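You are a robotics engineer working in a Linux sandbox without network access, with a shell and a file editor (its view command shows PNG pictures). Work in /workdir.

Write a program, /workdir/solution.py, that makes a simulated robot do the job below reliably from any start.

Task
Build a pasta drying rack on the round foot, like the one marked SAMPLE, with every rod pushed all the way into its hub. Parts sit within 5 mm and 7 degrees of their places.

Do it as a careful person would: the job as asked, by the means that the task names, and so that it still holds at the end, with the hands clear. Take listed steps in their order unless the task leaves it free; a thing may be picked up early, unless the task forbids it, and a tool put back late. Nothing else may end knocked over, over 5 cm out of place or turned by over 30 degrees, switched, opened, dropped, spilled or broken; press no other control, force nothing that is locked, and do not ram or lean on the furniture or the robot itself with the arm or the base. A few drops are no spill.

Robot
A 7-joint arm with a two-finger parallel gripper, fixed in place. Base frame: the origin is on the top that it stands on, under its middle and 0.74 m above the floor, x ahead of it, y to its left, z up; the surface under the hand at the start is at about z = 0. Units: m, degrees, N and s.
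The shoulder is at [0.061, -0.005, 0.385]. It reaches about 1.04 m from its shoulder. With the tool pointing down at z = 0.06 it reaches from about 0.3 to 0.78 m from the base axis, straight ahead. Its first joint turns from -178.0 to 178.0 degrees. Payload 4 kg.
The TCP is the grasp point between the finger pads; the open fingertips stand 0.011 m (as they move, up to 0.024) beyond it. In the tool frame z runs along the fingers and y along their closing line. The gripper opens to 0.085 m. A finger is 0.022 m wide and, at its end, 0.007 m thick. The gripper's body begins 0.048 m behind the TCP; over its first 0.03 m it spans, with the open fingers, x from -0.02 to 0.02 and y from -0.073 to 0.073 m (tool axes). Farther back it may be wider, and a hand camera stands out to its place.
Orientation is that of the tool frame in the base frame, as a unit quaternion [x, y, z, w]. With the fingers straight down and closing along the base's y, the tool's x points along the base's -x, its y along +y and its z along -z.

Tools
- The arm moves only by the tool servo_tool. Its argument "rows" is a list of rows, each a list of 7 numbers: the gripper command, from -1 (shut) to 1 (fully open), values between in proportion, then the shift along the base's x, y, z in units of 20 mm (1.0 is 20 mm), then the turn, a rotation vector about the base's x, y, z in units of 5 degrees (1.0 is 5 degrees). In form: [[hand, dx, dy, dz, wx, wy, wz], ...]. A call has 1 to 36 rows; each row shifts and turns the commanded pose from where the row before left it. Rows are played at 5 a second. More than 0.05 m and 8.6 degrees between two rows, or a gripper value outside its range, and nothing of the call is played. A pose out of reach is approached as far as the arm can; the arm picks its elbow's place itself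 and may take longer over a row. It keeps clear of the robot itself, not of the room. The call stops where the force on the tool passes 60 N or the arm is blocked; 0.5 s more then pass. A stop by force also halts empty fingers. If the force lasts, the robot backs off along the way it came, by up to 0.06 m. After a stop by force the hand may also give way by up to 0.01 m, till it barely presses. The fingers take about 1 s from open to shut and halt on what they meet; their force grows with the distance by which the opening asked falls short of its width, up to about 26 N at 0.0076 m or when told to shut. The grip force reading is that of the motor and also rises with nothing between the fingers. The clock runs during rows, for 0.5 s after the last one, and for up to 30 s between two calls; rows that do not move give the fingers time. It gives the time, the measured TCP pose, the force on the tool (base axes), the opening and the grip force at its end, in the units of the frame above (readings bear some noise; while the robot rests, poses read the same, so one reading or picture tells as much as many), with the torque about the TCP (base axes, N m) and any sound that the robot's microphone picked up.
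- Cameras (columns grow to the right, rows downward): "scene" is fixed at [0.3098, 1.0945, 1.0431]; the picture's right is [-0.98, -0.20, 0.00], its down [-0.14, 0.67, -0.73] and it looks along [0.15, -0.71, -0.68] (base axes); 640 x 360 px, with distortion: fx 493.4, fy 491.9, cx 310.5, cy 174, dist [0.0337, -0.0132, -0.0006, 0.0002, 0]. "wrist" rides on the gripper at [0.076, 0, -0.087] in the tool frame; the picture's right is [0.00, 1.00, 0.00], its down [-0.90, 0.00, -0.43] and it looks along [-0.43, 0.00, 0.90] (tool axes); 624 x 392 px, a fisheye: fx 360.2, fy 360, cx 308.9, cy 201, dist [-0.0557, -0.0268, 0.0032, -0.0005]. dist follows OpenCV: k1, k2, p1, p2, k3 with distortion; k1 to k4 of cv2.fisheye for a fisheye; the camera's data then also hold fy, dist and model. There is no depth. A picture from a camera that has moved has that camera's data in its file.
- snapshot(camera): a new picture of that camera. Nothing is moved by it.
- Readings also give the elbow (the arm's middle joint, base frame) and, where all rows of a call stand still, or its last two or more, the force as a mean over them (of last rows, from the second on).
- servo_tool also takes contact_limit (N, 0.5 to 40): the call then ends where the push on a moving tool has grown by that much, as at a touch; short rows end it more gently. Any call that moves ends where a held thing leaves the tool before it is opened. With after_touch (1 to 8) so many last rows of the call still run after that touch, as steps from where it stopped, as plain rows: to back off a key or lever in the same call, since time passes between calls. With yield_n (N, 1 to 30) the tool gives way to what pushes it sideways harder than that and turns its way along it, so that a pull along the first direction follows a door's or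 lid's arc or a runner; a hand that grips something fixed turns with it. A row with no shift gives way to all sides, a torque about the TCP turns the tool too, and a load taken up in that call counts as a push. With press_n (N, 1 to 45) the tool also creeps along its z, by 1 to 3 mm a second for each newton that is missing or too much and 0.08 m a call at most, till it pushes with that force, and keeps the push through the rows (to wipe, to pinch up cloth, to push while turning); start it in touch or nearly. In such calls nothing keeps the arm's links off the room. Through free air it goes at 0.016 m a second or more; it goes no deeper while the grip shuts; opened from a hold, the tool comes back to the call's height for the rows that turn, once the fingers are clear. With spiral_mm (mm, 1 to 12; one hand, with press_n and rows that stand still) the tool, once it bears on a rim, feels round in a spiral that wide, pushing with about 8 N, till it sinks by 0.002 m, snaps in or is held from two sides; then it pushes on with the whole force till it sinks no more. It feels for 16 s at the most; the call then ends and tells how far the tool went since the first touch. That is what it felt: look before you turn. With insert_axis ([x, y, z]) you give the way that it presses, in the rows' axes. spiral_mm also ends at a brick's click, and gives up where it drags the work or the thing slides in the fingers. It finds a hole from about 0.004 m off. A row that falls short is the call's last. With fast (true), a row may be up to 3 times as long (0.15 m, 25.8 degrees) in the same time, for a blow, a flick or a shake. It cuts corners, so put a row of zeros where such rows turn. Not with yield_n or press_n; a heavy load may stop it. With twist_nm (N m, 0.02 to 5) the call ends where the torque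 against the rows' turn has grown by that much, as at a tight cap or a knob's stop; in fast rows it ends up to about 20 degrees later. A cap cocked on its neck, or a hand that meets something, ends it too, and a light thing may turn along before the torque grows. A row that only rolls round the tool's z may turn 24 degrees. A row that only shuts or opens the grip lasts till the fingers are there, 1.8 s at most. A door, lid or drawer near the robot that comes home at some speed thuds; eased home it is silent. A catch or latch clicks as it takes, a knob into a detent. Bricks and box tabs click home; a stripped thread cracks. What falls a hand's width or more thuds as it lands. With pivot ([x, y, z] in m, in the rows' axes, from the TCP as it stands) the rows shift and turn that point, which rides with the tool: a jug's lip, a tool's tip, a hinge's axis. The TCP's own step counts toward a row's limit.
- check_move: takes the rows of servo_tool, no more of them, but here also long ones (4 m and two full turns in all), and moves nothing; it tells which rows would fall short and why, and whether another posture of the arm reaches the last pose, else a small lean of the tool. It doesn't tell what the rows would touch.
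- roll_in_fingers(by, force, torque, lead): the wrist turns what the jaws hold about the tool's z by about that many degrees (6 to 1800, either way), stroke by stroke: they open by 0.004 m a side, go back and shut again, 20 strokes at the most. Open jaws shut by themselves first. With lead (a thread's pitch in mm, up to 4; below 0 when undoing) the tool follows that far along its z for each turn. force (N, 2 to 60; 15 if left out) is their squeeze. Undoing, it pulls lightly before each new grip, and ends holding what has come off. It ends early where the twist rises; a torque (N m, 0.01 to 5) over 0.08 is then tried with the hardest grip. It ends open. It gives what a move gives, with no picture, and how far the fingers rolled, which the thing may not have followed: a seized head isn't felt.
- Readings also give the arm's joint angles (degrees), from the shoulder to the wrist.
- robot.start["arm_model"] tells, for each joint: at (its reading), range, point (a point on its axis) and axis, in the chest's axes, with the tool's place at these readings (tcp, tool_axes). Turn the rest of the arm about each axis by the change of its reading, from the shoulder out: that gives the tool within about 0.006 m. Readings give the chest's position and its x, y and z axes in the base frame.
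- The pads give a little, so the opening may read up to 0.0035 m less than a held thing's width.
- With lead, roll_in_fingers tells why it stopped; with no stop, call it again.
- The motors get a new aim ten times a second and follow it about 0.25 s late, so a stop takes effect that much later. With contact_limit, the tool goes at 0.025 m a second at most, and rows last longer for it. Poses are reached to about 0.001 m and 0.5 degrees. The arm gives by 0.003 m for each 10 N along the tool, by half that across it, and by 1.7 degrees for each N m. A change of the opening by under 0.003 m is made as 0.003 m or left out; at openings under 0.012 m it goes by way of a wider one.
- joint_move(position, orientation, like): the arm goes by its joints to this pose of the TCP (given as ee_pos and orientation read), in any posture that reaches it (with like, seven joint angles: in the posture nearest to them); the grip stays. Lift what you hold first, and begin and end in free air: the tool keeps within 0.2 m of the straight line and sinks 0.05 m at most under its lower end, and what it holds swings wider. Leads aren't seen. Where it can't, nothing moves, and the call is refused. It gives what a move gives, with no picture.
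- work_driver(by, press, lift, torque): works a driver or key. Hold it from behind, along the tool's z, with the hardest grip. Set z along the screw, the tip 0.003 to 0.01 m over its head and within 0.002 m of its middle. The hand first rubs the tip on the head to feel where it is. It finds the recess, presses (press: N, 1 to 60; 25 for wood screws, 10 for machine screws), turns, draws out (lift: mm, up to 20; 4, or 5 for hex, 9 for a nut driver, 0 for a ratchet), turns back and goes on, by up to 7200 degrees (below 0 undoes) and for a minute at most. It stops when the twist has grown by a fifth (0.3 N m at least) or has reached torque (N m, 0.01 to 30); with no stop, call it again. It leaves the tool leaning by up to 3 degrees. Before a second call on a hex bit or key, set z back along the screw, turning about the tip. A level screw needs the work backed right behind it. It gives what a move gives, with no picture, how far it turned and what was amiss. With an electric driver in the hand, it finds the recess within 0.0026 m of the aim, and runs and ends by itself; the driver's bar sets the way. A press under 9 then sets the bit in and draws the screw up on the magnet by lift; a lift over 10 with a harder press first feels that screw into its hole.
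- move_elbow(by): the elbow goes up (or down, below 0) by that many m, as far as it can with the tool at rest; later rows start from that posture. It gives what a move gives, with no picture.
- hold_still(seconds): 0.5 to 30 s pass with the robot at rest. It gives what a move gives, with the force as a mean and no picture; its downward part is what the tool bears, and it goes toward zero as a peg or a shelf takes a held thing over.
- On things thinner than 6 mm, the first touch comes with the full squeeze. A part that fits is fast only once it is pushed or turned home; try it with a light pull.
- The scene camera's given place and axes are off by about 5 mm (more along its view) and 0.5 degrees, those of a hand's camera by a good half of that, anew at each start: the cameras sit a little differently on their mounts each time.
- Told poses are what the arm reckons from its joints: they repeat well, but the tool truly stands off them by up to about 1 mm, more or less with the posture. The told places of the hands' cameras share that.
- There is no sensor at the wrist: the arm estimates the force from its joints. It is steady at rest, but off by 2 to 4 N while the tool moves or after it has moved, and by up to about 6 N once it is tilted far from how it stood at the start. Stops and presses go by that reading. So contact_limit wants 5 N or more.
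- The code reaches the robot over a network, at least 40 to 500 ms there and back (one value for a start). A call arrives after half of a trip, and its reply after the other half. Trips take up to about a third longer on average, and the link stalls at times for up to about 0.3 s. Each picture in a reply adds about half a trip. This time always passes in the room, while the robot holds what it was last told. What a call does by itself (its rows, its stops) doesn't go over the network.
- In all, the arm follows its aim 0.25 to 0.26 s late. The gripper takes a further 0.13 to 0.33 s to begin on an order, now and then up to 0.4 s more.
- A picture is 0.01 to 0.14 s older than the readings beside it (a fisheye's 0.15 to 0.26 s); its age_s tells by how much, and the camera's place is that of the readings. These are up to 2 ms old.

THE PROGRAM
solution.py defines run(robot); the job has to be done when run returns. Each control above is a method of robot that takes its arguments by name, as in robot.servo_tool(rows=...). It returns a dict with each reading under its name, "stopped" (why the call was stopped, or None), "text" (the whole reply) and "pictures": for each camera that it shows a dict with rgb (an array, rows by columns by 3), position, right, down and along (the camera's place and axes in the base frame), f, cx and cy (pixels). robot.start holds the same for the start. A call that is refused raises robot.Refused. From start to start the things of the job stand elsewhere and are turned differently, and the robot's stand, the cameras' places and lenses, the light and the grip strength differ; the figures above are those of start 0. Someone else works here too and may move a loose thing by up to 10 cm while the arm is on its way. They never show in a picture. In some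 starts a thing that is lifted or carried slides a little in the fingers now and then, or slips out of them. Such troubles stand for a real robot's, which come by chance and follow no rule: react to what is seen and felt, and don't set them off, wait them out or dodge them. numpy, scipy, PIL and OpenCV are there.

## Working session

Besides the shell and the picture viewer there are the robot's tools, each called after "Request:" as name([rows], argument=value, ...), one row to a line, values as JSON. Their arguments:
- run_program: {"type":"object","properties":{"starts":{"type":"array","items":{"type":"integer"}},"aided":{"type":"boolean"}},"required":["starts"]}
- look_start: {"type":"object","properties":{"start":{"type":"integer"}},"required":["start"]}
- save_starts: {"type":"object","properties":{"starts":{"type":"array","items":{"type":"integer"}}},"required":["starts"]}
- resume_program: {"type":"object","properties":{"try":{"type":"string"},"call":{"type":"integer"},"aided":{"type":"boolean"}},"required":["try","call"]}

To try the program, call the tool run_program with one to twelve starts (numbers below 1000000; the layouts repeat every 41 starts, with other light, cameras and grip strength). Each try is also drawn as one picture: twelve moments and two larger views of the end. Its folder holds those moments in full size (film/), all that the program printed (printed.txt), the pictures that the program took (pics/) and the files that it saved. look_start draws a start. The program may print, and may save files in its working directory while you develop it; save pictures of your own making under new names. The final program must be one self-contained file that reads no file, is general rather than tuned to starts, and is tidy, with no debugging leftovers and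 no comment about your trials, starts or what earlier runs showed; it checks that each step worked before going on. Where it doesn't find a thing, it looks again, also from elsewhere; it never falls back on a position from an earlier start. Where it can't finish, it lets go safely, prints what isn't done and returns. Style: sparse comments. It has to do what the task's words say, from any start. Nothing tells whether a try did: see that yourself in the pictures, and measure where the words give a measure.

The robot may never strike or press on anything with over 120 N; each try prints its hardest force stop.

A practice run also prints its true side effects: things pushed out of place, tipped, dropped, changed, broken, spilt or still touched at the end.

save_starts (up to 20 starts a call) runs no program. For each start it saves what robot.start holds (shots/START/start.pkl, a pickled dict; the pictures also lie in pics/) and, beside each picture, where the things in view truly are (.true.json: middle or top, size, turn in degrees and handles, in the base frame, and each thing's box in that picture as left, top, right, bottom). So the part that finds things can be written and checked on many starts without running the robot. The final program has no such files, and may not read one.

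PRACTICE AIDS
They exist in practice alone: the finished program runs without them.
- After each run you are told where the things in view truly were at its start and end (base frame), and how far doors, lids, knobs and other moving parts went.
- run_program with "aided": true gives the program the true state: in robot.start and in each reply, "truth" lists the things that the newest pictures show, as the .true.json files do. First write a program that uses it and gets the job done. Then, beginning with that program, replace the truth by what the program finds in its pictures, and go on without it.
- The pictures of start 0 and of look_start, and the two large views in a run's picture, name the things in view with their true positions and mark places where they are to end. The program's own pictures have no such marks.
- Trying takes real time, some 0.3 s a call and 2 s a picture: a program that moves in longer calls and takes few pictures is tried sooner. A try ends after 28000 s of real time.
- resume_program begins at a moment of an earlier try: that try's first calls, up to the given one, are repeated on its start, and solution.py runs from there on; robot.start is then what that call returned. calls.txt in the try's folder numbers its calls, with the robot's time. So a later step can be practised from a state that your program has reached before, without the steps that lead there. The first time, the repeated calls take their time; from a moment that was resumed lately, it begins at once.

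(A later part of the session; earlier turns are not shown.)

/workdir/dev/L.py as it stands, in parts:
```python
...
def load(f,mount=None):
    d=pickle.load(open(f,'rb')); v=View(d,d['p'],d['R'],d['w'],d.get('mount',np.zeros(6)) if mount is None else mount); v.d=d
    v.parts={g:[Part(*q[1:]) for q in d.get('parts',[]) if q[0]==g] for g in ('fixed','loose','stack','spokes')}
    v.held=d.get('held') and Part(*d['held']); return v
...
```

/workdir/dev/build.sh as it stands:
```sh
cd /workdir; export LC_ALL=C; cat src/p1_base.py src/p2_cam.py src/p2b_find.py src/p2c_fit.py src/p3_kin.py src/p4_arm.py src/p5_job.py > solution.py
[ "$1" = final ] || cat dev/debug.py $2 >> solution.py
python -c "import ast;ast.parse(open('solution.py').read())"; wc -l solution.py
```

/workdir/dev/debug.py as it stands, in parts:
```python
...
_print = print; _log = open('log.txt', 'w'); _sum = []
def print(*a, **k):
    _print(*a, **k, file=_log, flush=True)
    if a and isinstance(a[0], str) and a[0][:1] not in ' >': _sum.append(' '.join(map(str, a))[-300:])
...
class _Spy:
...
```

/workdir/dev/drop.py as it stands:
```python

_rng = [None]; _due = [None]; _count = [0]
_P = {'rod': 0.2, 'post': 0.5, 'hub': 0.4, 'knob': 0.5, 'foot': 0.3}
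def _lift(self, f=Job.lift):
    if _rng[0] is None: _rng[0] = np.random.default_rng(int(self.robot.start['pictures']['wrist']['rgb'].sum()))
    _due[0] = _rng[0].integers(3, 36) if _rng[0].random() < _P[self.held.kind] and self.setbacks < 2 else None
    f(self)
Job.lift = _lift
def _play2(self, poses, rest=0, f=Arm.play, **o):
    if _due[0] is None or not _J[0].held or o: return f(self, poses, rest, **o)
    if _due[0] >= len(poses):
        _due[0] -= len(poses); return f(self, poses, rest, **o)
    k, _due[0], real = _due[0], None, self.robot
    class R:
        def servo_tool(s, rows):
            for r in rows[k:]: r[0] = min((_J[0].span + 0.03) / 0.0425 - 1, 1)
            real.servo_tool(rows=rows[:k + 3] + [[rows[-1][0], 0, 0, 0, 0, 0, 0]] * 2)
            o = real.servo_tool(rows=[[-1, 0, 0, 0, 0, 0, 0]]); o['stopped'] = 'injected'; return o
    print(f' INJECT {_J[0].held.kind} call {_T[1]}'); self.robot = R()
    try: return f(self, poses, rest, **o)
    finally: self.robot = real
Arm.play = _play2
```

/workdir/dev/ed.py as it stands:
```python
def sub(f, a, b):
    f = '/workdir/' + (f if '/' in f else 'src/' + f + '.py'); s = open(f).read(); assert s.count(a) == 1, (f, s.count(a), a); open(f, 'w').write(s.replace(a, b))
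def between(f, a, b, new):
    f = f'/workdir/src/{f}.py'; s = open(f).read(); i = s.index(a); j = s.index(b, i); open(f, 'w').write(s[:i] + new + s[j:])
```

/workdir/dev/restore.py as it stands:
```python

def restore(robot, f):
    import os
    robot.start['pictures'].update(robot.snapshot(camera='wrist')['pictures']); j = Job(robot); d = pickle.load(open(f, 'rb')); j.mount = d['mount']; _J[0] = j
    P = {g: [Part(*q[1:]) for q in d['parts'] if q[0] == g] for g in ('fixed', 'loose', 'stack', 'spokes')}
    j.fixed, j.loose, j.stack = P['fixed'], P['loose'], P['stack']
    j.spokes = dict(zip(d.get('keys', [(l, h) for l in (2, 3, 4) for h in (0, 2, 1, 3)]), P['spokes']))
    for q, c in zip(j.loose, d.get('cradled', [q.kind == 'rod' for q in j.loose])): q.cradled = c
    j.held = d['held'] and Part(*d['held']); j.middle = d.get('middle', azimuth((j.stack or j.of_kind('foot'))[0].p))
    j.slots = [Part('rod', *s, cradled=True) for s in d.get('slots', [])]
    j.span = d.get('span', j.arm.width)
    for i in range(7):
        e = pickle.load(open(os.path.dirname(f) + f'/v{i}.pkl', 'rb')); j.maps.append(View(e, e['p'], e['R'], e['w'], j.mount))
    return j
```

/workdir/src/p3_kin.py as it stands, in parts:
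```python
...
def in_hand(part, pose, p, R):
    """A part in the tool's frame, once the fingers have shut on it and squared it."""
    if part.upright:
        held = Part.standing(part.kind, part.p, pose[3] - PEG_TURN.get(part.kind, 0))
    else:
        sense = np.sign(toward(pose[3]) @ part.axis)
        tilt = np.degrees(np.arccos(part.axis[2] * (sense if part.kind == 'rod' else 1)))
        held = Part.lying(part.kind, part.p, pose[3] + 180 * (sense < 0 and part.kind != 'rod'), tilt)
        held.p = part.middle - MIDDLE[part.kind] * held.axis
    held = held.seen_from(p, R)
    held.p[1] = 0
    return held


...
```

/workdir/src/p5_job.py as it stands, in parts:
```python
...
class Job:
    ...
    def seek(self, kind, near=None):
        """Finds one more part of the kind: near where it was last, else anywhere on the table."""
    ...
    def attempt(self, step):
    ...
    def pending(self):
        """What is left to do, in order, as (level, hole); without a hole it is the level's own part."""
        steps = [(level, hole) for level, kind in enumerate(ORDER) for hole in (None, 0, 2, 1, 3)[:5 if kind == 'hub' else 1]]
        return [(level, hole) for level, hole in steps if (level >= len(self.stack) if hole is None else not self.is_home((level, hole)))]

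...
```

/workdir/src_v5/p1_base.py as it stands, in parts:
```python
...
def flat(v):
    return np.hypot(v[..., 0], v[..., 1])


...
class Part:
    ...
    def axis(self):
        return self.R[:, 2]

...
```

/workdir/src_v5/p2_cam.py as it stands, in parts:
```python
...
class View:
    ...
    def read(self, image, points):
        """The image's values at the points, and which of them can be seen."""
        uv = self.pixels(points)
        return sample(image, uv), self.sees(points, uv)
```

```bash
cd /workdir && cat > /tmp/e2.py <<'EOF'
exec(open('/workdir/dev/ed.py').read())
sub('p3_kin',"tilt = np.degrees(np.arccos(part.axis[2] * (sense if part.kind == 'rod' else 1)))","tilt = np.degrees(np.arctan2(flat(part.axis), part.axis[2] * (sense if part.kind == 'rod' else 1)))")
EOF
python /tmp/e2.py; time OMP_NUM_THREADS=1 python dev/fake.py 30 120 50 50
```

```text
052_start78 hub v122 s119 tilt90 az26 r0.18 dir6 rack0.21 n8 picks 0 the hub is out of reach.
052_start45 knob v137 s6 tilt90 az4 r0.29 dir-123 rack0.20 n12 picks 0 the knob is out of reach.
052_start59 knob v116 s9 tilt0 az48 r0.36 dir-48 rack0.12 n12 picks 0 the knob is out of reach.
052_start75 knob v151 s14 tilt90 az44 r0.23 dir-133 rack0.18 n12 picks 0 the knob is out of reach.
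052_start48 knob v149 s45 tilt90 az-9 r0.55 dir-161 rack0.11 n12 picks 0 the knob is out of reach.
051_start54 knob v117 s47 tilt90 az-46 r0.70 dir119 rack0.35 n12 picks 0 the knob is out of reach.
051_start47 rod v82 s10 tilt90 az57 r0.45 dir-8 rack0.14 n7 picks 0 the rod is out of reach.
051_start54 rod v109 s14 tilt90 az-37 r0.56 dir-48 rack0.19 n11 picks 0 the rod is out of reach.
052_start76 rod v101 s29 tilt90 az2 r0.52 dir-22 rack0.11 n7 picks 0 the rod is out of reach.
Still running in the background as job /tmp/bash_jobs.1000/8a2ace6a6124 (pid 9023).
```

```bash
cd /workdir && sed -n 455,466p runs/052_start75/log.txt | cut -c1-200; grep -nE -A3 'seek hub' runs/052_start80/log.txt | cut -c1-200| head -12; grep -nE -A5 'seek hub' runs/052_start80/log.txt | cut -c1-200| tail -2
```

```text
> seek knob [0.4247 0.1619 0.0941] t=1082
> identify knob [0.4247 0.1619 0.0941] t=1082
    fit_fallen knob [v155,v156] [0.4247 0.1619 0.    ] -> [0.9231,knob[423.1 173.   15.4]y176.0] (array([0.07, 0.99, 0.1 ]), '')
    fit_fallen knob [v157,v158] [0.4245 0.1929 0.    ] -> [0.9020,knob[422.8 172.2  15.6]y176.0] (array([0.07, 1.  , 0.05]), '')
> add_part knob t=1111
> shift knob[422.8 172.2  15.6]y176.0 [ 0.655 -0.03   0.   ] t=1111
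Setback: the knob is out of reach.
> recover t=1111
> check_rack t=1114
      m [v160,v161] q0.74 hub[279.5 330.3 266.5]y101.1 d[-0.1 -0.1 -0. ] tilt 0.0
      m [v160,v161] q0.65 foot[280.1 330.   -0. ]y41.4 d[ 0.6 -0.3  0. ] tilt 0.0
    fit_spoke rod[345.6 388.4 203.5]y-138.7 [v160,v161] -> [1.0000,rod[347.4 386.2 200.3]y-141.1] (array([-0.78, -0.63,  0.05]), np.float64(-0.1))
225:> seek hub [0.2096 0.3069 0.2423] t=593
226-> identify hub [0.2096 0.3069 0.2423] t=593
227-    fit_fallen hub [v88,v89] [0.2096 0.3069 0.    ] -> [0.8846,hub[209.7 357.8  27.5]y-41.2] (array([-0.66, -0.75,  0.  ]), '')
228-    fit_fallen hub [v90,v91] [0.1946 0.3405 0.    ] -> [0.9126,hub[210.  357.6  27. ]y-41.2] (array([-0.66, -0.75, -0.  ]), '')
229-> add_part hub t=617
230-> shift hub[210.  357.6  27. ]y-41.2 [0.13 0.33 0.  ] t=617
```

```bash
cd /workdir && sleep 30; cat /tmp/bash_jobs.1000/8a2ace6a6124/stdout | tail -6; python - <<'EOF'
import pickle
for f in ('052_start75/v158','052_start80/v91'):
    print(f,pickle.load(open(f'/workdir/runs/{f}.pkl','rb'))['call'])
EOF
cat > dev/x.py <<'EOF'
exec(open('/workdir/dev/restore.py').read())
def run(robot):
    j = restore(_Spy(robot), '/workdir/runs/052_start75/v158.pkl')
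    try:
        j.seek('knob', np.array([0.4247, 0.1619, 0.0941]))
        j.attempt(j.advance)
        if not j.pending(): j.attempt(j.finish)
    except Exception: print(traceback.format_exc()[-900:])
    print('END', j.pending()); _print(' | '.join(_sum)[-900:])
EOF
bash dev/build.sh dbg dev/x.py
```

```text
052_start75 knob v151 s14 tilt90 az44 r0.23 dir-133 rack0.18 n12 picks 0 the knob is out of reach.
052_start48 knob v149 s45 tilt90 az-9 r0.55 dir-161 rack0.11 n12 picks 0 the knob is out of reach.
051_start54 knob v117 s47 tilt90 az-46 r0.70 dir119 rack0.35 n12 picks 0 the knob is out of reach.
051_start47 rod v82 s10 tilt90 az57 r0.45 dir-8 rack0.14 n7 picks 0 the rod is out of reach.
051_start54 rod v109 s14 tilt90 az-37 r0.56 dir-48 rack0.19 n11 picks 0 the rod is out of reach.
052_start76 rod v101 s29 tilt90 az2 r0.52 dir-22 rack0.11 n7 picks 0 the rod is out of reach.
052_start75/v158 568
052_start80/v91 320
1976 solution.py
```

Request:
resume_program(try="052_start75", call=568)

```text
start 75: the program ran to its end; ended at 1391 s after 156 calls; force stops 0; side effects: none; picture: runs/053_start75/film.png
truly, at the start (base frame, m): round rack foot middle [0.23, 0.247, 0.02], turned -145.0 degrees; rack post middle [0.584, 0.006, 0.083], turned -178.0 degrees; rack hub middle [0.303, 0.514, 0.031], turned -105.0 degrees; drying rod middle [0.679, 0.129, 0.018], turned 146.0 degrees; drying rod middle [0.654, 0.146, 0.018], turned 146.0 degrees; drying rod middle [0.627, 0.163, 0.018], turned 146.0 degrees; drying rod middle [0.601, 0.181, 0.018], turned 146.0 degrees; rack hub middle [0.398, 0.456, 0.031], turned 54.0 degrees; drying rod middle [0.574, 0.199, 0.018], turned 146.0 degrees; drying rod middle [0.547, 0.216, 0.018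], turned 146.0 degrees; drying rod middle [0.165, 0.394, 0.018], turned 144.0 degrees; drying rod middle [0.14, 0.413, 0.018], turned 144.0 degrees; rack hub middle [0.409, 0.317, 0.031], turned 123.0 degrees; drying rod middle [0.114, 0.432, 0.018], turned 144.0 degrees; drying rod middle [0.088, 0.45, 0.018], turned 144.0 degrees; drying rod middle [0.062, 0.469, 0.018], turned 144.0 degrees
truly, at the end (base frame, m): round rack foot middle [0.279, 0.33, 0.02], turned -139.0 degrees; rack post middle [0.279, 0.33, 0.107], turned 131.0 degrees; rack hub middle [0.279, 0.331, 0.205], turned -139.0 degrees; drying rod middle [0.366, 0.347, 0.293], turned -80.0 degrees; drying rod middle [0.192, 0.316, 0.292], turned 101.0 degrees; drying rod middle [0.295, 0.244, 0.292], turned -170.0 degrees; drying rod middle [0.262, 0.418, 0.292], turned 11.0 degrees; rack hub middle [0.279, 0.331, 0.296], turned 101.0 degrees; drying rod middle [0.363, 0.304, 0.246], turned -107.0 degrees; drying rod middle [0.196, 0.36, 0.246], turned 72.0 degrees; drying rod middle [0.345, 0.389, 0.2], turned -48.0 degrees; drying rod middle [0.212, 0.273, 0.2], turned 132.0 degrees; rack hub middle [0.279, 0.331, 0.251], turned 161.0 degrees; drying rod middle [0.221, 0.398, 0.2], turned 41.0 degrees; drying rod middle [0.338, 0.265, 0.2], turned 41.0 degrees; drying rod middle [0.308, 0.415, 0.246], turned -19.0 degrees
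END []
```

```bash
cd /workdir && cat /tmp/bash_jobs.1000/8a2ace6a6124/stdout | tail -5; ls /tmp/bash_jobs.1000/8a2ace6a6124/; grep -E '^>|^Set|  pick|let_go|END' runs/053*/log.txt | cut -c1-220 | head -30
```

```text
051_start47 rod v102 s45 tilt90 az53 r0.53 dir137 rack0.11 n9 picks 0 the rod is out of reach.
post 30 / 30 picks [ 0  5 17  8] setbacks [30] t 0.7
hub 119 / 120 picks [ 0  5 56 58] setbacks [119] t 2.7
knob 45 / 50 picks [ 0  3 12 30] setbacks [45] t 4.8
rod 45 / 50 picks [ 0  0 45] setbacks [45] t 11.8
pid
rc
stderr
stdout
waiter
> seek knob [0.4247 0.1619 0.0941] t=1111
> identify knob [0.4247 0.1619 0.0941] t=1111
> add_part knob t=1139
> shift knob[423.  172.2  15.7]y176.2 [[ 0.655 -0.03   0.   ],[ 0.685 -0.105  0.   ],[0.175 0.645 0.   ]] t=1139
  pick knob[422.7 171.3  15.7]y176.9 f -> None w=0.0316 pose=[  0.427   0.186   0.033 -93.147 -15.    -10.   ] q=[25.1, 55.1, 16.4, 110.4, -59.4, 36.5, -54.6] knob[19.4  0.  14.1]y87.2
  let_go -> knob[585.3  10.5  16. ]y-165.9 pose=[  0.585   0.008   0.101 -76.698 -14.454   0.   ] q=[6.2, 55.1, 23.6, 85.4, -40.5, 55.8, -40.4]
> shift knob[585.3  10.5  16. ]y-165.9 [[ 0.655 -0.03   0.   ],[ 0.685 -0.105  0.   ],[0.175 0.645 0.   ]] t=1169
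  pick knob[585.2  10.1  16. ]y-166.1 f -> None w=0.0316 pose=[  0.579   0.037   0.029 103.927 -30.      0.   ] q=[28.3, 62.9, 11.7, 90.7, 33.7, 36.3, 52.7] knob[-16.7   0.   26.5]y-89.7 ax[ 0.866  0.005 -0.5  ]
  let_go -> knob[ 685.3 -105.2    0.9]y20.5 ax[-0.004  0.003  1.   ] pose=[  0.658  -0.034   0.061 -69.537  60.153   0.   ] q=[38.4, 77.6, 27.5, 78.9, 46.6, 47.6, -137.7]
  pick knob[ 684.5 -105.1    0. ]y-0.0 f -> None w=0.0319 pose=[ 0.685 -0.105  0.032 -9.552  0.     0.   ] q=[-15.3, 69.1, -13.1, 61.0, 15.8, 51.4, -8.9] knob[-0.1  0.  32.1]y0.0
> straighten t=1326
  let_go -> knob[279.8 330.8 311.6]y143.0 ax[0.009 0.    1.   ] pose=[  0.28    0.332   0.414 143.098   0.142   0.   ] q=[20.7, 18.4, -48.0, 89.3, 13.4, 78.5, 73.1]
> press_down knob[280.2 331.2 312.8]y131.1 t=1333
> check_rack t=1347
> align [2,0] 0.0015 t=1355
> align [3,3] 0.0015 t=1368
> check_rack t=1379
END []
```

```bash
cd /workdir && cat > dev/x.py <<'EOF'
exec(open('/workdir/dev/restore.py').read())
def run(robot):
    j = restore(_Spy(robot), '/workdir/runs/052_start80/v91.pkl')
    try:
        j.seek('hub', np.array([0.2096, 0.3069, 0.2423]))
        j.attempt(j.advance)
    except Exception: print(traceback.format_exc()[-900:])
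    print('END', j.pending()); _print(' | '.join(_sum)[-900:])
EOF
bash dev/build.sh dbg dev/x.py
```

```text
1975 solution.py
```

Request:
resume_program(try="052_start80", call=320)

```text
start 80: the program ran to its end; ended at 751 s after 69 calls; force stops 0; side effects: none; picture: runs/054_start80/film.png
truly, at the start (base frame, m): round rack foot middle [0.23, 0.168, 0.02], turned 12.0 degrees; rack post middle [0.5, 0.342, 0.083], turned 29.0 degrees; rack hub middle [0.47, 0.107, 0.031], turned 120.0 degrees; drying rod middle [0.755, 0.05, 0.018], turned 143.0 degrees; drying rod middle [0.731, 0.068, 0.018], turned 143.0 degrees; drying rod middle [0.705, 0.087, 0.018], turned 143.0 degrees; drying rod middle [0.68, 0.106, 0.018], turned 143.0 degrees; rack hub middle [0.307, 0.327, 0.031], turned 75.0 degrees; drying rod middle [0.654, 0.125, 0.018], turned 143.0 degrees; drying rod middle [0.628, 0.144, 0.018], turned 143.0 degrees; drying rod middle [0.263, 0.43, 0.018], turned 139.0 degrees; drying rod middle [0.239, 0.451, 0.018], turned 139.0 degrees; rack hub middle [0.381, 0.387, 0.031], turned 107.0 degrees; drying rod middle [0.215, 0.472, 0.018], turned 139.0 degrees; drying rod middle [0.19, 0.493, 0.018], turned 139.0 degrees; drying rod middle [0.166, 0.514, 0.018], turned 139.0 degrees
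truly, at the end (base frame, m): round rack foot middle [0.401, 0.225, 0.02], turned 4.0 degrees; rack post middle [0.401, 0.225, 0.107], turned -86.0 degrees; rack hub middle [0.4, 0.225, 0.205], turned 94.0 degrees; drying rod middle [0.755, 0.05, 0.018], turned 143.0 degrees; drying rod middle [0.731, 0.068, 0.018], turned 143.0 degrees; drying rod middle [0.706, 0.087, 0.018], turned 143.0 degrees; drying rod middle [0.68, 0.106, 0.018], turned 143.0 degrees; rack hub middle [0.4, 0.225, 0.251], turned 124.0 degrees; drying rod middle [0.396, 0.313, 0.2], turned 3.0 degrees; drying rod middle [0.488, 0.234, 0.2], turned -82.0 degrees; drying rod middle [0.312, 0.221, 0.2], turned 92.0 degrees; drying rod middle [0.407, 0.137, 0.201], turned -176.0 degrees; rack hub middle [0.566, 0.0, 0.031], turned 105.0 degrees; drying rod middle [0.215, 0.473, 0.018], turned 139.0 degrees; drying rod middle [0.191, 0.494, 0.018], turned 139.0 degrees; drying rod middle [0.166, 0.515, 0.018], turned 139.0 degrees
END [(3, 0), (3, 2), (3, 1), (3, 3), (4, None), (4, 0), (4, 2), (4, 1), (4, 3), (5, None)]
```

```bash
cd /workdir && grep -E '^>|^Set|  pick|let_go|END' runs/054*/log.txt | cut -c1-170 | head -30
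```

```text
> seek hub [0.2096 0.3069 0.2423] t=617
> identify hub [0.2096 0.3069 0.2423] t=617
> add_part hub t=638
> shift hub[210.  357.7  27.5]y-41.0 [[ 0.385 -0.045  0.   ],[ 0.7   -0.105  0.   ],[ 0.505 -0.06   0.   ]] t=638
  pick hub[209.8 357.7  27.5]y-41.0 f -> None w=0.0559 pose=[ 0.196  0.341  0.039 48.98  -7.5    0.   ] q=[61.6, 51.2, -6.6, 114.4, 8.3, 21.8, -24.8] hub[22.6  0.   9. ]y
  let_go -> hub[347.4 451.9  27.5]y85.4 pose=[  0.359   0.451   0.108 175.437  -7.591   0.   ] q=[54.3, 50.4, -9.9, 90.4, 23.7, 38.6, 96.7]
> shift hub[347.4 451.9  27.8]y85.4 [[ 0.385 -0.045  0.   ],[ 0.7   -0.105  0.   ],[ 0.505 -0.06   0.   ]] t=671
  pick hub[346.2 449.5  27.8]y85.3 f -> None w=0.0557 pose=[  0.375   0.447   0.038  -4.666 -30.      0.   ] q=[48.0, 72.6, 12.4, 58.8, -34.2, 74.9, -29.8] hub[-20.4   0.
  let_go -> hub[625.3 254.8  -0.2]y34.7 pose=[  0.585   0.313   0.062 -55.709  60.393   0.   ] q=[57.9, 84.6, 8.5, 47.1, 46.5, 81.4, -132.7]
  pick hub[625.1 254.7   0. ]y64.5 f -> None w=0.0161 pose=[  0.625   0.258   0.074  94.509 -15.      0.   ] q=[26.6, 68.4, -11.2, 55.2, 26.0, 66.2, 50.5] hub[15.8  0.  7
> straighten t=744
  let_go -> hub[401.1 224.  221.4]y34.1 pose=[  0.409   0.242   0.369  64.185 -14.121   0.   ] q=[30.5, 27.8, -13.6, 79.4, 11.2, 86.8, 19.0]
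END [(3, 0), (3, 2), (3, 1), (3, 3), (4, None), (4, 0), (4, 2), (4, 1), (4, 3), (5, None)]
```

```bash
cd /workdir && bash dev/build.sh dbg dev/drop.py
```

```text
1989 solution.py
```

Request:
run_program(starts=[2,9,17,23,31,36], aided=true)

```text
start 2: the program ran to its end; ended at 1272 s after 713 calls; force stops 0; side effects: none; picture: runs/055_start2/film.png
truly, at the start (base frame, m): round rack foot middle [0.535, -0.095, 0.02], turned 119.0 degrees; rack post middle [0.387, -0.299, 0.083], turned -174.0 degrees; rack hub middle [0.228, 0.108, 0.031], turned -103.0 degrees; drying rod middle [0.516, -0.522, 0.018], turned 72.0 degrees; drying rod middle [0.525, -0.493, 0.018], turned 72.0 degrees; drying rod middle [0.535, -0.463, 0.018], turned 72.0 degrees; drying rod middle [0.545, -0.432, 0.018], turned 72.0 degrees; rack hub middle [0.336, -0.081, 0.031], turned 155.0 degrees; drying rod middle [0.554, -0.402, 0.018], turned 72.0 degrees; drying rod middle [0.564, -0.371, 0.018], turned 72.0 degrees; drying rod middle [0.546, 0.166, 0.018], turned 106.0 degrees; drying rod middle [0.538, 0.197, 0.018], turned 106.0 degrees; rack hub middle [0.665, 0.041, 0.031], turned 78.0 degrees; drying rod middle [0.529, 0.227, 0.018], turned 106.0 degrees; drying rod middle [0.52, 0.258, 0.018], turned 106.0 degrees; drying rod middle [0.512, 0.289, 0.018], turned 106.0 degrees
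truly, at the end (base frame, m): round rack foot middle [0.535, -0.095, 0.02], turned 121.0 degrees; rack post middle [0.536, -0.095, 0.107], turned -150.0 degrees; rack hub middle [0.536, -0.095, 0.296], turned -1.0 degrees; drying rod middle [0.624, -0.094, 0.293], turned -90.0 degrees; drying rod middle [0.538, -0.183, 0.292], turned -178.0 degrees; drying rod middle [0.612, -0.14, 0.246], turned -121.0 degrees; drying rod middle [0.493, -0.172, 0.246], turned 152.0 degrees; rack hub middle [0.536, -0.095, 0.251], turned -121.0 degrees; drying rod middle [0.582, -0.17, 0.2], turned -147.0 degrees; drying rod middle [0.46, -0.14, 0.2], turned 122.0 degrees; drying rod middle [0.612, -0.051, 0.2], turned -60.0 degrees; drying rod middle [0.49, -0.02, 0.2], turned 32.0 degrees; rack hub middle [0.536, -0.095, 0.205], turned 30.0 degrees; drying rod middle [0.579, -0.018, 0.246], turned -29.0 degrees; drying rod middle [0.46, -0.05, 0.247], turned 60.0 degrees; drying rod middle [0.535, -0.006, 0.292], turned 1.0 degrees
the rod slipped. | the rod slipped. | the rod slipped. | The rack is built. | END 1271.7 pics 168

start 9: the program ran to its end; ended at 3053 s after 1424 calls; force stops 0; side effects: dryer knob on the floor; picture: runs/055_start9/film.png
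truly, at the start (base frame, m): round rack foot middle [0.325, 0.315, 0.02], turned -26.0 degrees; rack post middle [0.179, 0.361, 0.083], turned -94.0 degrees; rack hub middle [0.285, 0.515, 0.031], turned 50.0 degrees; drying rod middle [0.635, 0.145, 0.018], turned 116.0 degrees; drying rod middle [0.622, 0.172, 0.018], turned 116.0 degrees; drying rod middle [0.609, 0.201, 0.018], turned 116.0 degrees; drying rod middle [0.595, 0.23, 0.018], turned 116.0 degrees; rack hub middle [-0.078, 0.418, 0.031], turned 81.0 degrees; drying rod middle [0.581, 0.259, 0.018], turned 116.0 degrees; drying rod middle [0.567, 0.288, 0.018], turned 116.0 degrees; drying rod middle [0.142, 0.546, 0.018], turned 119.0 degrees; drying rod middle [0.126, 0.574, 0.018], turned 119.0 degrees; rack hub middle [0.194, 0.215, 0.031], turned 151.0 degrees; drying rod middle [0.111, 0.602, 0.018], turned 119.0 degrees; drying rod middle [0.095, 0.63, 0.018], turned 119.0 degrees; drying rod middle [0.079, 0.658, 0.018], turned 119.0 degrees
truly, at the end (base frame, m): round rack foot middle [0.325, 0.315, 0.02], turned -27.0 degrees; rack post middle [0.325, 0.315, 0.107], turned -116.0 degrees; rack hub middle [0.325, 0.316, 0.251], turned 93.0 degrees; drying rod middle [0.413, 0.322, 0.246], turned 91.0 degrees; drying rod middle [0.327, 0.227, 0.246], turned -179.0 degrees; drying rod middle [0.323, 0.404, 0.246], turned 2.0 degrees; drying rod middle [0.247, 0.356, 0.2], turned 58.0 degrees; rack hub middle [0.326, 0.315, 0.296], turned -147.0 degrees; drying rod middle [0.282, 0.238, 0.2], turned 151.0 degrees; drying rod middle [0.364, 0.395, 0.2], turned 150.0 degrees; drying rod middle [0.404, 0.275, 0.201], turned -118.0 degrees; drying rod middle [0.237, 0.308, 0.246], turned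 96.0 degrees; rack hub middle [0.325, 0.316, 0.205], turned 153.0 degrees; drying rod middle [0.278, 0.39, 0.293], turned 32.0 degrees; drying rod middle [0.373, 0.241, 0.293], turned -148.0 degrees; drying rod middle [0.252, 0.267, 0.292], turned 123.0 degrees
the rod slipped. | the rod slipped. | the rod slipped. | the rod slipped. | the rod slipped. | the rod slid in the fingers. | the rod slipped. | the rod slipped. | the knob slipped. | a knob was not found. | a knob was not found. | a knob is not where it was. | a knob was not found. | a knob was not found. | a knob was not found. | a knob was not found. | Giving up: too many setbacks. | Not in place: knob. | END 3052.9 pics 423

start 17: the program ran to its end; ended at 1670 s after 605 calls; force stops 0; side effects: dryer post on the floor; picture: runs/055_start17/film.png
truly, at the start (base frame, m): round rack foot middle [0.546, -0.245, 0.02], turned 148.0 degrees; rack post middle [0.523, -0.404, 0.083], turned 159.0 degrees; rack hub middle [0.39, -0.152, 0.031], turned 55.0 degrees; drying rod middle [0.363, -0.639, 0.018], turned 54.0 degrees; drying rod middle [0.38, -0.614, 0.018], turned 54.0 degrees; drying rod middle [0.399, -0.588, 0.018], turned 54.0 degrees; drying rod middle [0.418, -0.562, 0.018], turned 54.0 degrees; rack hub middle [0.381, -0.252, 0.031], turned -44.0 degrees; drying rod middle [0.437, -0.536, 0.018], turned 54.0 degrees; drying rod middle [0.455, -0.51, 0.018], turned 54.0 degrees; drying rod middle [0.595, -0.035, 0.018], turned 118.0 degrees; drying rod middle [0.58, -0.007, 0.018], turned 118.0 degrees; rack hub middle [0.328, 0.01, 0.031], turned -146.0 degrees; drying rod middle [0.565, 0.021, 0.018], turned 118.0 degrees; drying rod middle [0.55, 0.049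, 0.018], turned 118.0 degrees; drying rod middle [0.535, 0.077, 0.018], turned 118.0 degrees
truly, at the end (base frame, m): round rack foot middle [0.546, -0.245, 0.02], turned 151.0 degrees; rack hub middle [0.475, -0.144, 0.031], turned 54.0 degrees; drying rod middle [0.363, -0.639, 0.018], turned 54.0 degrees; drying rod middle [0.38, -0.614, 0.018], turned 54.0 degrees; drying rod middle [0.399, -0.588, 0.018], turned 54.0 degrees; drying rod middle [0.418, -0.562, 0.018], turned 54.0 degrees; rack hub middle [0.343, -0.277, 0.031], turned -88.0 degrees; drying rod middle [0.437, -0.536, 0.018], turned 54.0 degrees; drying rod middle [0.455, -0.51, 0.018], turned 54.0 degrees; drying rod middle [0.595, -0.035, 0.018], turned 118.0 degrees; drying rod middle [0.58, -0.007, 0.018], turned 118.0 degrees; rack hub middle [0.328, 0.01, 0.031], turned -146.0 degrees; drying rod middle [0.565, 0.021, 0.018], turned 118.0 degrees; drying rod middle [0.55, 0.049, 0.018], turned 118.0 degrees; drying rod middle [0.535, 0.077, 0.018], turned 118.0 degrees; drying rod middle [0.519, 0.107, 0.018], turned 118.0 degrees
the fingers missed the hub. | the hub slipped. | the post slipped. | the post slipped. | a post was not found. | a post was not found. | a post was not found. | a post was not found. | a post was not found. | a post was not found. | Giving up: too many setbacks. | Not in place: post, hub, a rod of hub 1, a rod of hub 1, a rod of hub 1, a rod of hub 1, hub, a rod of hub 2, a rod of hub 2, a rod of hub 2, a rod of hub 2, hub, a rod of hub 3, a rod of hub 3, a rod of hub 3, a rod of hub 3, knob. | END 1669.9 pics 216

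start 23: the program ran to its end; ended at 2362 s after 1010 calls; force stops 0; side effects: none; picture: runs/055_start23/film.png
truly, at the start (base frame, m): round rack foot middle [0.439, -0.248, 0.02], turned 80.0 degrees; rack post middle [0.51, -0.385, 0.083], turned -93.0 degrees; rack hub middle [0.513, -0.097, 0.031], turned -17.0 degrees; drying rod middle [0.366, -0.651, 0.018], turned 101.0 degrees; drying rod middle [0.36, -0.621, 0.018], turned 101.0 degrees; drying rod middle [0.354, -0.59, 0.018], turned 101.0 degrees; drying rod middle [0.349, -0.558, 0.018], turned 101.0 degrees; rack hub middle [0.285, -0.242, 0.031], turned -61.0 degrees; drying rod middle [0.343, -0.527, 0.018], turned 101.0 degrees; drying rod middle [0.337, -0.495, 0.018], turned 101.0 degrees; drying rod middle [0.401, 0.004, 0.018], turned 92.0 degrees; drying rod middle [0.4, 0.036, 0.018], turned 92.0 degrees; rack hub middle [0.253, 0.154, 0.031], turned -28.0 degrees; drying rod middle [0.399, 0.068, 0.018], turned 92.0 degrees; drying rod middle [0.398, 0.1, 0.018], turned 92.0 degrees; drying rod middle [0.397, 0.132, 0.018], turned 92.0 degrees
truly, at the end (base frame, m): 
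the post slipped. | the post slipped. | the hub slipped. | the fingers met something at the hub. | a rod is not where it was. | the rod slipped. | the rod slipped. | the rod slid in the fingers. | the rod slid in the fingers. | the rod slipped. | the rod slipped. | a rod did not go into its hole. | the fingers met something at the hub. | the fingers met something at the hub. | the fingers met something at the hub. | the fingers met something at the hub. | the fingers met something at the hub. | the fingers met something at the hub. | the fingers met something at the hub. | the fingers met something at the hub. | Giving up: too many setbacks. | Not in place: hub, a rod of hub 3, a rod of hub 3, a rod of hub 3, a rod of hub 3, knob. | END 2362.2 pics 283

start 31: the program ran to its end; ended at 1406 s after 755 calls; force stops 0; side effects: none; picture: runs/055_start31/film.png
truly, at the start (base frame, m): round rack foot middle [0.34, 0.047, 0.02], turned -69.0 degrees; rack post middle [0.496, -0.096, 0.083], turned -175.0 degrees; rack hub middle [0.6, -0.008, 0.031], turned 137.0 degrees; drying rod middle [0.588, -0.336, 0.018], turned 74.0 degrees; drying rod middle [0.597, -0.307, 0.018], turned 74.0 degrees; drying rod middle [0.605, -0.276, 0.018], turned 74.0 degrees; drying rod middle [0.614, -0.245, 0.018], turned 74.0 degrees; rack hub middle [0.569, 0.119, 0.031], turned -16.0 degrees; drying rod middle [0.622, -0.214, 0.018], turned 74.0 degrees; drying rod middle [0.631, -0.184, 0.018], turned 74.0 degrees; drying rod middle [0.444, 0.318, 0.018], turned 101.0 degrees; drying rod middle [0.438, 0.349, 0.018], turned 101.0 degrees; rack hub middle [0.471, 0.195, 0.031], turned -19.0 degrees; drying rod middle [0.432, 0.381, 0.018], turned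 101.0 degrees; drying rod middle [0.426, 0.412, 0.018], turned 101.0 degrees; drying rod middle [0.42, 0.444, 0.018], turned 101.0 degrees
truly, at the end (base frame, m): round rack foot middle [0.46, 0.045, 0.02], turned -63.0 degrees; rack post middle [0.46, 0.045, 0.107], turned -153.0 degrees; rack hub middle [0.46, 0.046, 0.205], turned -63.0 degrees; drying rod middle [0.587, -0.339, 0.018], turned 74.0 degrees; drying rod middle [0.596, -0.31, 0.018], turned 74.0 degrees; drying rod middle [0.387, 0.094, 0.247], turned 57.0 degrees; drying rod middle [0.507, 0.12, 0.246], turned -32.0 degrees; rack hub middle [0.294, 0.301, 0.031], turned 104.0 degrees; drying rod middle [0.498, -0.034, 0.2], turned -154.0 degrees; drying rod middle [0.38, 0.009, 0.2], turned 115.0 degrees; drying rod middle [0.537, 0.088, 0.2], turned -62.0 degrees; drying rod middle [0.42, 0.124, 0.2], turned 28.0 degrees; rack hub middle [0.46, 0.046, 0.251], turned -33.0 degrees; drying rod middle [0.413, -0.029, 0.247], turned 148.0 degrees; drying rod middle [0.534, -0.003, 0.246], turned -123.0 degrees; drying rod middle [0.42, 0.443, 0.018], turned 101.0 degrees
the hub slipped. | the fingers met something at the hub. | the rod slipped. | the fingers missed the rod. | the fingers met something at the rod. | the hub does not stay in one place. | the fingers met something at the hub. | the hub does not stay in one place. | the fingers met something at the hub. | the fingers met something at the hub. | the hub does not stay in one place. | the fingers met something at the hub. | the fingers met something at the hub. | Giving up: too many setbacks. | Not in place: hub, a rod of hub 3, a rod of hub 3, a rod of hub 3, a rod of hub 3, knob. | END 1405.7 pics 227

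start 36: the program ran to its end; ended at 1488 s after 747 calls; force stops 0; side effects: dryer rod4 on the floor; picture: runs/055_start36/film.png
truly, at the start (base frame, m): round rack foot middle [0.363, 0.19, 0.02], turned 129.0 degrees; rack post middle [0.677, -0.121, 0.083], turned 25.0 degrees; rack hub middle [0.509, 0.23, 0.031], turned -103.0 degrees; drying rod middle [0.622, 0.0, 0.018], turned 157.0 degrees; drying rod middle [0.594, 0.011, 0.018], turned 157.0 degrees; drying rod middle [0.565, 0.024, 0.018], turned 157.0 degrees; drying rod middle [0.535, 0.036, 0.018], turned 157.0 degrees; rack hub middle [0.302, 0.021, 0.031], turned 147.0 degrees; drying rod middle [0.506, 0.049, 0.018], turned 157.0 degrees; drying rod middle [0.476, 0.061, 0.018], turned 157.0 degrees; drying rod middle [0.311, 0.362, 0.018], turned 133.0 degrees; drying rod middle [0.29, 0.386, 0.018], turned 133.0 degrees; rack hub middle [0.215, 0.661, 0.031], turned 108.0 degrees; drying rod middle [0.268, 0.409, 0.018], turned 133.0 degrees; drying rod middle [0.246, 0.433, 0.018], turned 133.0 degrees; drying rod middle [0.224, 0.456, 0.018], turned 133.0 degrees
truly, at the end (base frame, m): round rack foot middle [0.37, 0.24, 0.02], turned 128.0 degrees; rack post middle [0.37, 0.24, 0.107], turned -142.0 degrees; rack hub middle [0.37, 0.24, 0.205], turned -141.0 degrees; drying rod middle [0.449, 0.034, 0.011], turned -89.0 degrees; drying rod middle [0.384, 0.154, 0.293], turned 8.0 degrees; drying rod middle [0.358, 0.328, 0.292], turned -173.0 degrees; drying rod middle [0.288, 0.272, 0.246], turned -112.0 degrees; rack hub middle [0.37, 0.24, 0.251], turned -111.0 degrees; drying rod middle [0.426, 0.171, 0.2], turned 38.0 degrees; drying rod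 middle [0.438, 0.298, 0.2], turned -51.0 degrees; drying rod middle [0.3, 0.186, 0.2], turned 127.0 degrees; rack hub middle [0.37, 0.241, 0.297], turned -171.0 degrees; drying rod middle [0.316, 0.311, 0.2], turned 36.0 degrees; drying rod middle [0.399, 0.324, 0.246], turned 159.0 degrees; drying rod middle [0.339, 0.158, 0.247], turned 160.0 degrees; drying rod middle [0.452, 0.209, 0.246], turned -112.0 degrees
the post slipped. | the post slipped. | the hub slipped. | the rod slipped. | a rod was not found. | the fingers met something at the rod. | the rod slipped. | the fingers met something at the rod. | the fingers met something at the rod. | the fingers met something at the rod. | the fingers met something at the rod. | the fingers met something at the rod. | the fingers met something at the rod. | the fingers met something at the rod. | Giving up: too many setbacks. | Not in place: a rod of hub 3, a rod of hub 3, knob. | END 1488.1 pics 222
```

```bash
cd /workdir && grep -m2 -B7 'met something at the hub' runs/055_start23/log.txt | cut -c1-190; echo ----; grep -m2 -B7 'met something at the hub' runs/055_start31/log.txt | cut -c1-190; echo ---; grep -m1 -B6 'missed the hub' runs/055_start17/log.txt | cut -c1-190; echo ---; grep -m2 -B6 'met something at the rod' runs/055_start36/log.txt | cut -c1-190
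```

```text
      m [v71] q0.59 hub[591.7 284.5   0. ]y-0.0 d[-3.5 -1.4  0. ] tilt 0.0
      m [v71] q0.60 hub[591.7 284.5   0. ]y-0.0 d[2.4 1.2 0. ] tilt 0.0
      m [v71] q0.27 hub[674.3 340.9   0. ]y0.0 d[1.3 0.9 0. ] tilt 0.0
      m [v72] q0.56 hub[593.7 284.9   0. ]y-0.0 d[1.9 0.6 0. ] tilt 0.0
      m [v72] q0.57 hub[593.7 284.9   0. ]y0.0 d[1.7 1.9 0. ] tilt 0.0
      m [v72] q0.43 hub[670.2 331.1   0. ]y-0.0 d[-0.2 -3.7  0. ] tilt 0.0
    play False stopped in row 7: the force on the tool changed by miss [ 0.2 -1.2 12. ] pose [60.7  7.5  0. ] F [0.2, -1.5, 0.3] [30.4, 56.6, 8.9, 79.4, -18.3, 39.8, 48.4]
Setback: the fingers met something at the hub.
--
      m [v238] q0.51 hub[593.1 283.3   0. ]y-0.0 d[-0.9 -1.3  0. ] tilt 0.0
      m [v238] q0.51 hub[593.1 283.3   0. ]y-0.0 d[1.1 2.3 0. ] tilt 0.0
      m [v238] q0.16 hub[640.6 189.2  -0. ]y0.0 d[ 1.1  0.7 -0. ] tilt 0.0
      m [v239] q0.66 hub[592.1 284.6   0. ]y-0.0 d[-2.  -0.1  0. ] tilt 0.0
      m [v239] q0.66 hub[592.1 284.6   0. ]y-0.0 d[2.1 0.6 0. ] tilt 0.0
      m [v239] q0.28 hub[674.  341.2  -0. ]y-0.0 d[ 1.7  1.5 -0. ] tilt 0.0
    play False stopped in row 6: the force on the tool changed by miss [ 0.2  0.1 12.4] pose [60.6  0.   0. ] F [0.9, -1.7, 1.8] [22.2, 60.7, -11.9, 70.1, 13.6, 50.6, 23.8]
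Setback: the fingers met something at the hub.
----
    play False stopped in row 4: the force on the tool changed by miss [-0.1  0.4 15.7] pose [-68.1  59.9   0. ] F [-0.4, -1.3, 3.7] [83.5, 78.9, 13.3, 70.9, 18.8, 82.5, -154.4]
  let_go -> hub[294.9 300.4  14.8]y31.9 pose=[  0.269   0.367   0.079 -68.094  59.955  -0.029] q=[85.5, 79.0, 13.1, 59.4, 17.3, 94.1, -151.9]
      m [v54] q0.59 hub[294.6 300.5  -0. ]y-0.0 d[-0.2  0.  -0. ] tilt 0.0
      m [v54] q0.40 hub[299.1 294.    0. ]y-0.0 d[ 1.1 -2.   0. ] tilt 0.0
      m [v55] q0.56 hub[294.7 302.8  -0. ]y-0.0 d[0.1 2.5 0. ] tilt 0.0
      m [v55] q0.56 hub[294.7 302.8   0. ]y-0.0 d[ 0.7 -2.2  0. ] tilt 0.0
    play False stopped in row 7: the force on the tool changed by miss [-0.2  2.2 12. ] pose [-76.2   7.5   0. ] F [0.2, 2.8, 2.0] [59.0, 44.6, 3.1, 113.7, 7.1, 26.9, -139.1]
Setback: the fingers met something at the hub.
--
      m [v156] q0.54 hub[292.6 298.1   0. ]y0.0 d[0.6 2.1 0. ] tilt 0.0
      m [v157] q0.73 hub[295.2 298.3   0. ]y-0.0 d[2.1 0.7 0. ] tilt 0.0
      m [v158] q0.48 hub[294.1 300.4   0. ]y-0.0 d[-1.2  2.2 -0. ] tilt 0.0
      m [v158] q0.54 hub[293.9 304.2   0. ]y0.0 d[ 1.4 -2.8  0. ] tilt 0.0
      m [v159] q0.56 hub[292.4 297.8   0. ]y-0.0 d[-3.  -0.4  0. ] tilt 0.0
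      m [v159] q0.58 hub[292.4 297.9   0. ]y0.0 d[1.4 1.9 0. ] tilt 0.0
    play False stopped in row 6: the force on the tool changed by miss [-0.2 -0.1 12. ] pose [-71.8   0.    0. ] F [0.6, 0.9, 2.6] [60.2, 42.9, 11.6, 120.7, -25.6, 18.6, -99.0]
Setback: the fingers met something at the hub.
---
  let_go -> foot[ 546.1 -245.8   -0. ]y61.5 pose=[ 0.546 -0.246  0.12  61.465  0.     0.   ] q=[-34.6, 51.4, -13.4, 84.8, 14.7, 45.4, 77.1]
      m [v21] q1.00 foot[ 546.  -245.6   -0. ]y61.5 d[-0.1  0.2  0. ] tilt 0.0
> clear_site t=134
> shift hub[ 390.1 -152.1   -0. ]y54.2 [[ 0.28 -0.18  0.  ]] t=134
      m [v22] q0.94 hub[ 390.1 -152.1   -0. ]y-0.0 d[ 0.  0. -0.] tilt 0.0
    play True None miss [-0.1 -0.2 -0.8] pose [ -6. -15.   0.] F [-0.4, 0.2, 1.9] 
Setback: the fingers missed the hub.
---
    fit_spoke rod[315.  308.9 203.5]y-51.3 [v134,v135] -> [0.8750,rod[314.5 309.2 200.2]y-51.2] (array([ 0.63, -0.78,  0.05]), np.float64(0.5))
    fit_spoke rod[425.  171.5 203.5]y128.7 [v134,v135] -> [0.7447,rod[425.8 172.2 200.3]y129.6] (array([-0.64,  0.77,  0.05]), np.float64(-0.1))
> add_rod [3,0] t=868
    elbow 0.015 [17.4, 64.8, 28.2] [11.8, 63.1, 15.2] None
      m [v136] q0.89 rod[595.2  11.3  18. ]y66.8 d[ 1.4  1.9 -0. ] tilt 0.8
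    play False stopped in row 8: the force on the tool changed by miss [2.5 1.6 8.7] pose [-113.2   15.   -10. ] F [0.5, -0.2, 1.1] [11.7, 66.7, 15.1, 67.3, -5.6, 62.4, -112.2]
Setback: the fingers met something at the rod.
--
> identify rod [0.4443 0.0446 0.3621] t=1268
    fit_fallen rod [v190,v191] [0.4443 0.0446 0.    ] -> [0.9919,rod[450.1  35.2  11.5]y0.4 ax[1.    0.008 0.027]] (array([1.  , 0.01, 0.03]), '')
    fit_fallen rod [v192,v193] [0.4501 0.0352 0.    ] -> [0.8559,rod[450.3  35.1  11.1]y0.2 ax[1.    0.004 0.003]] (array([1., 0., 0.]), '')
> add_rod [4,1] t=1295
      m [v194] q0.89 rod[449.5  34.8  11.1]y0.5 ax[1.    0.008 0.003] d[-0.8 -0.3 -0. ] tilt 0.2
    play False stopped in row 7: the force on the tool changed by miss [-0.4 -0.7 10.8] pose [0.5 0.  5. ] F [0.3, -0.1, 1.4] [1.2, 50.2, 1.1, 113.9, -21.1, 16.9, 20.0]
Setback: the fingers met something at the rod.
```

```bash
cd /workdir && grep -m1 -A22 'hub slipped' runs/055_start23/log.txt | grep -vE 'elbow' | cut -c1-170; echo ----; grep -m1 -A24 'hub slipped' runs/055_start31/log.txt | grep -vE 'elbow'| cut -c1-170; cat dev/sv.py
```

```text
Setback: the hub slipped out of the fingers.
> recover t=413
> on_rack hub[ 485.8 -229.7  218.8]y169.9 ax[ 0.004 -0.009  1.   ] t=416
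      m [v55] q0.20 hub[ 439.  -248.4  174. ]y80.0 d[ 0.2 -0.9 -0.5] tilt 0.0
      m [v54,v56,v57] q0.24 hub[ 438.6 -247.8  174.2]y79.9 d[-0.2 -0.2 -0.3] tilt 13.4
> check_rack t=433
      m [v58,v59] q0.72 post[ 438.8 -247.9   24.5]y80.0 d[ 0.  -0.4 -0. ] tilt 0.0
      m [v58,v59] q0.94 foot[ 438.6 -247.5   -0. ]y79.9 d[-0.2  0.4 -0. ] tilt 0.0
> seek hub [ 0.4859 -0.2299  0.2418] t=443
> identify hub [ 0.4859 -0.2299  0.2418] t=443
    fit_fallen hub [v60,v61] [ 0.4859 -0.2299  0.    ] -> [0.9634,hub[ 485.6 -229.1   70. ]y90.0 ax[ 0.003 -0.006 -1.   ]] (array([ 0.  , -0.01, -1.  ]), '')
    fit_fallen hub [v62,v63] [ 0.4856 -0.2292  0.    ] -> [0.9775,hub[ 485.3 -229.5   69. ]y90.0] (array([-0.,  0., -1.]), '')
> add_part hub t=475
> shift hub[ 485.3 -229.5   69. ]y90.0 [[0.445 0.285 0.   ],[0.52  0.255 0.   ],[0.58  0.195 0.   ]] t=475
      m [v64] q0.89 hub[ 484.8 -229.7   69. ]y90.0 d[-0.4 -0.3  0. ] tilt 0.0
    play True None miss [ 0.2 -0.  -0.1] pose [ 31.6 -22.5   0. ] F [1.1, 0.6, 1.4] 
  pick hub[ 484.8 -229.7   69. ]y90.0 f -> None w=0.0559 pose=[  0.489  -0.227   0.057  31.596 -22.5     0.   ] q=[-22.2, 60.7, -8.4, 82.5, 29.2, 56.3, 28.2] hub[-9.1  0.
      m [v65] q0.95 hub[ 494.3 -223.4  145.2]y121.6 ax[-0.012 -0.004 -1.   ] d[1.8 1.5 1.9] tilt 0.8
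  feel v65 -> True hub[ -7.7  -0.4 -11.5]y-90.0 ax[ 0.37  -0.001  0.929] lp=158.3
      m [v66] q0.93 hub[602.1 262.9  86.9]y-162.0 d[-0.1  0.  -1. ] tilt 0.2
----
Setback: the hub slipped out of the fingers.
> recover t=243
> on_rack hub[568.7 118.5  75.3]y74.4 ax[0.005 0.004 1.   ] t=245
> check_rack t=245
      m [v42,v43] q0.74 post[460.2  44.9  24.5]y26.7 d[ 0.4  0.  -0. ] tilt 0.0
      m [v42,v43] q1.00 foot[459.7  44.8  -0. ]y26.7 d[-0.5 -0.1 -0. ] tilt 0.0
> seek hub [0.5688 0.1185 0.0983] t=252
> identify hub [0.5688 0.1185 0.0983] t=252
    fit_fallen hub [v44,v45] [0.5688 0.1185 0.    ] -> [0.9192,hub[559.2 131.1  -0.3]y90.0] (array([-0., -0.,  1.]), '')
    fit_fallen hub [v46,v47] [0.5592 0.1311 0.    ] -> [0.9000,hub[559.6 131.4  45.9]y90.0] (array([-0., -0., -1.]), '')
> add_part hub t=273
> shift hub[559.6 131.4  45.9]y90.0 [[0.205 0.435 0.   ],[0.235 0.36  0.   ],[0.235 0.51  0.   ]] t=273
      m [v48] q0.90 hub[559.7 131.3  45.9]y90.0 d[ 0.1 -0.1 -0. ] tilt 0.0
    play True None miss [ 0.1  0.8 -0. ] pose [-15.3 -22.5   0. ] F [-1.0, 0.3, 3.2] 
  pick hub[559.7 131.3  45.9]y90.0 f -> None w=0.056 pose=[  0.564   0.13    0.034 -15.283 -22.5     0.   ] q=[10.3, 69.5, 2.6, 62.8, -12.1, 69.0, -17.9] hub[-8.8  0.  -8
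      m [v49] q0.80 hub[570.3 128.9 120.9]y-105.4 ax[-0.021  0.003 -1.   ] d[ 1.  -0.7  0.8] tilt 1.1
      m [v49] q0.79 hub[569.2 129.2 120.1]y-105.4 d[-0.2 -0.4  0. ] tilt 0.1
  feel v49 -> True hub[-8.9  0.4 -8.9]y89.8 ax[ 0.383 -0.004  0.924] lp=157.5
      m [v50] q0.92 hub[279.  318.1  89. ]y-137.8 d[-0.3  0.1  0.6] tilt 0.6
      m [v50] q0.92 hub[279.3 317.9  88.5]y-137.8 d[-0.1 -0.1  0.2] tilt 0.3
  feel v50 -> True hub[-8.7  0.5 -9. ]y89.8 ax[ 0.378 -0.005  0.926] lp=157.8
    play True None miss [0.3 0.3 1.7] pose [-48.1  67.8   0. ] F [1.1, -2.2, 6.4] 
  let_go -> hub[279.8 317.4  28.5]y-137.7 pose=[  0.244   0.357   0.058 -48.073  67.767   0.   ] q=[95.3, 81.3, 9.2, 69.7, 30.3, 87.1, -155.8]
exec(open('dev/L.py').read())
ims=[]
for a in sys.argv[2:]:
    r,s,n=map(int,a.split(':')); v=lv(r,s,n)
    P=([v.held.carried_to(v.p,v.R)] if v.held else [])+v.parts['stack'][-1:]
    if sys.argv[1]=='z': ims.append(overlay(v,P,(312,130),130,2))
    elif sys.argv[1]=='raw': ims.append(v.rgb[:,:,::-1].astype(np.uint8).copy())
    else: ims.append(overlay(v,P+v.parts['loose']+v.parts['spokes'],(312,312),312,1)[:392].copy())
    cv2.putText(ims[-1],a,(5,20),0,.6,(255,255,0),2)
tile(ims,3 if len(ims)!=4 else 2)
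```

```bash
cd /workdir && python dev/sv.py raw 55:31:46 55:31:47 55:31:157 55:23:62 55:23:63 55:36:194
```

```text
(no output)
```

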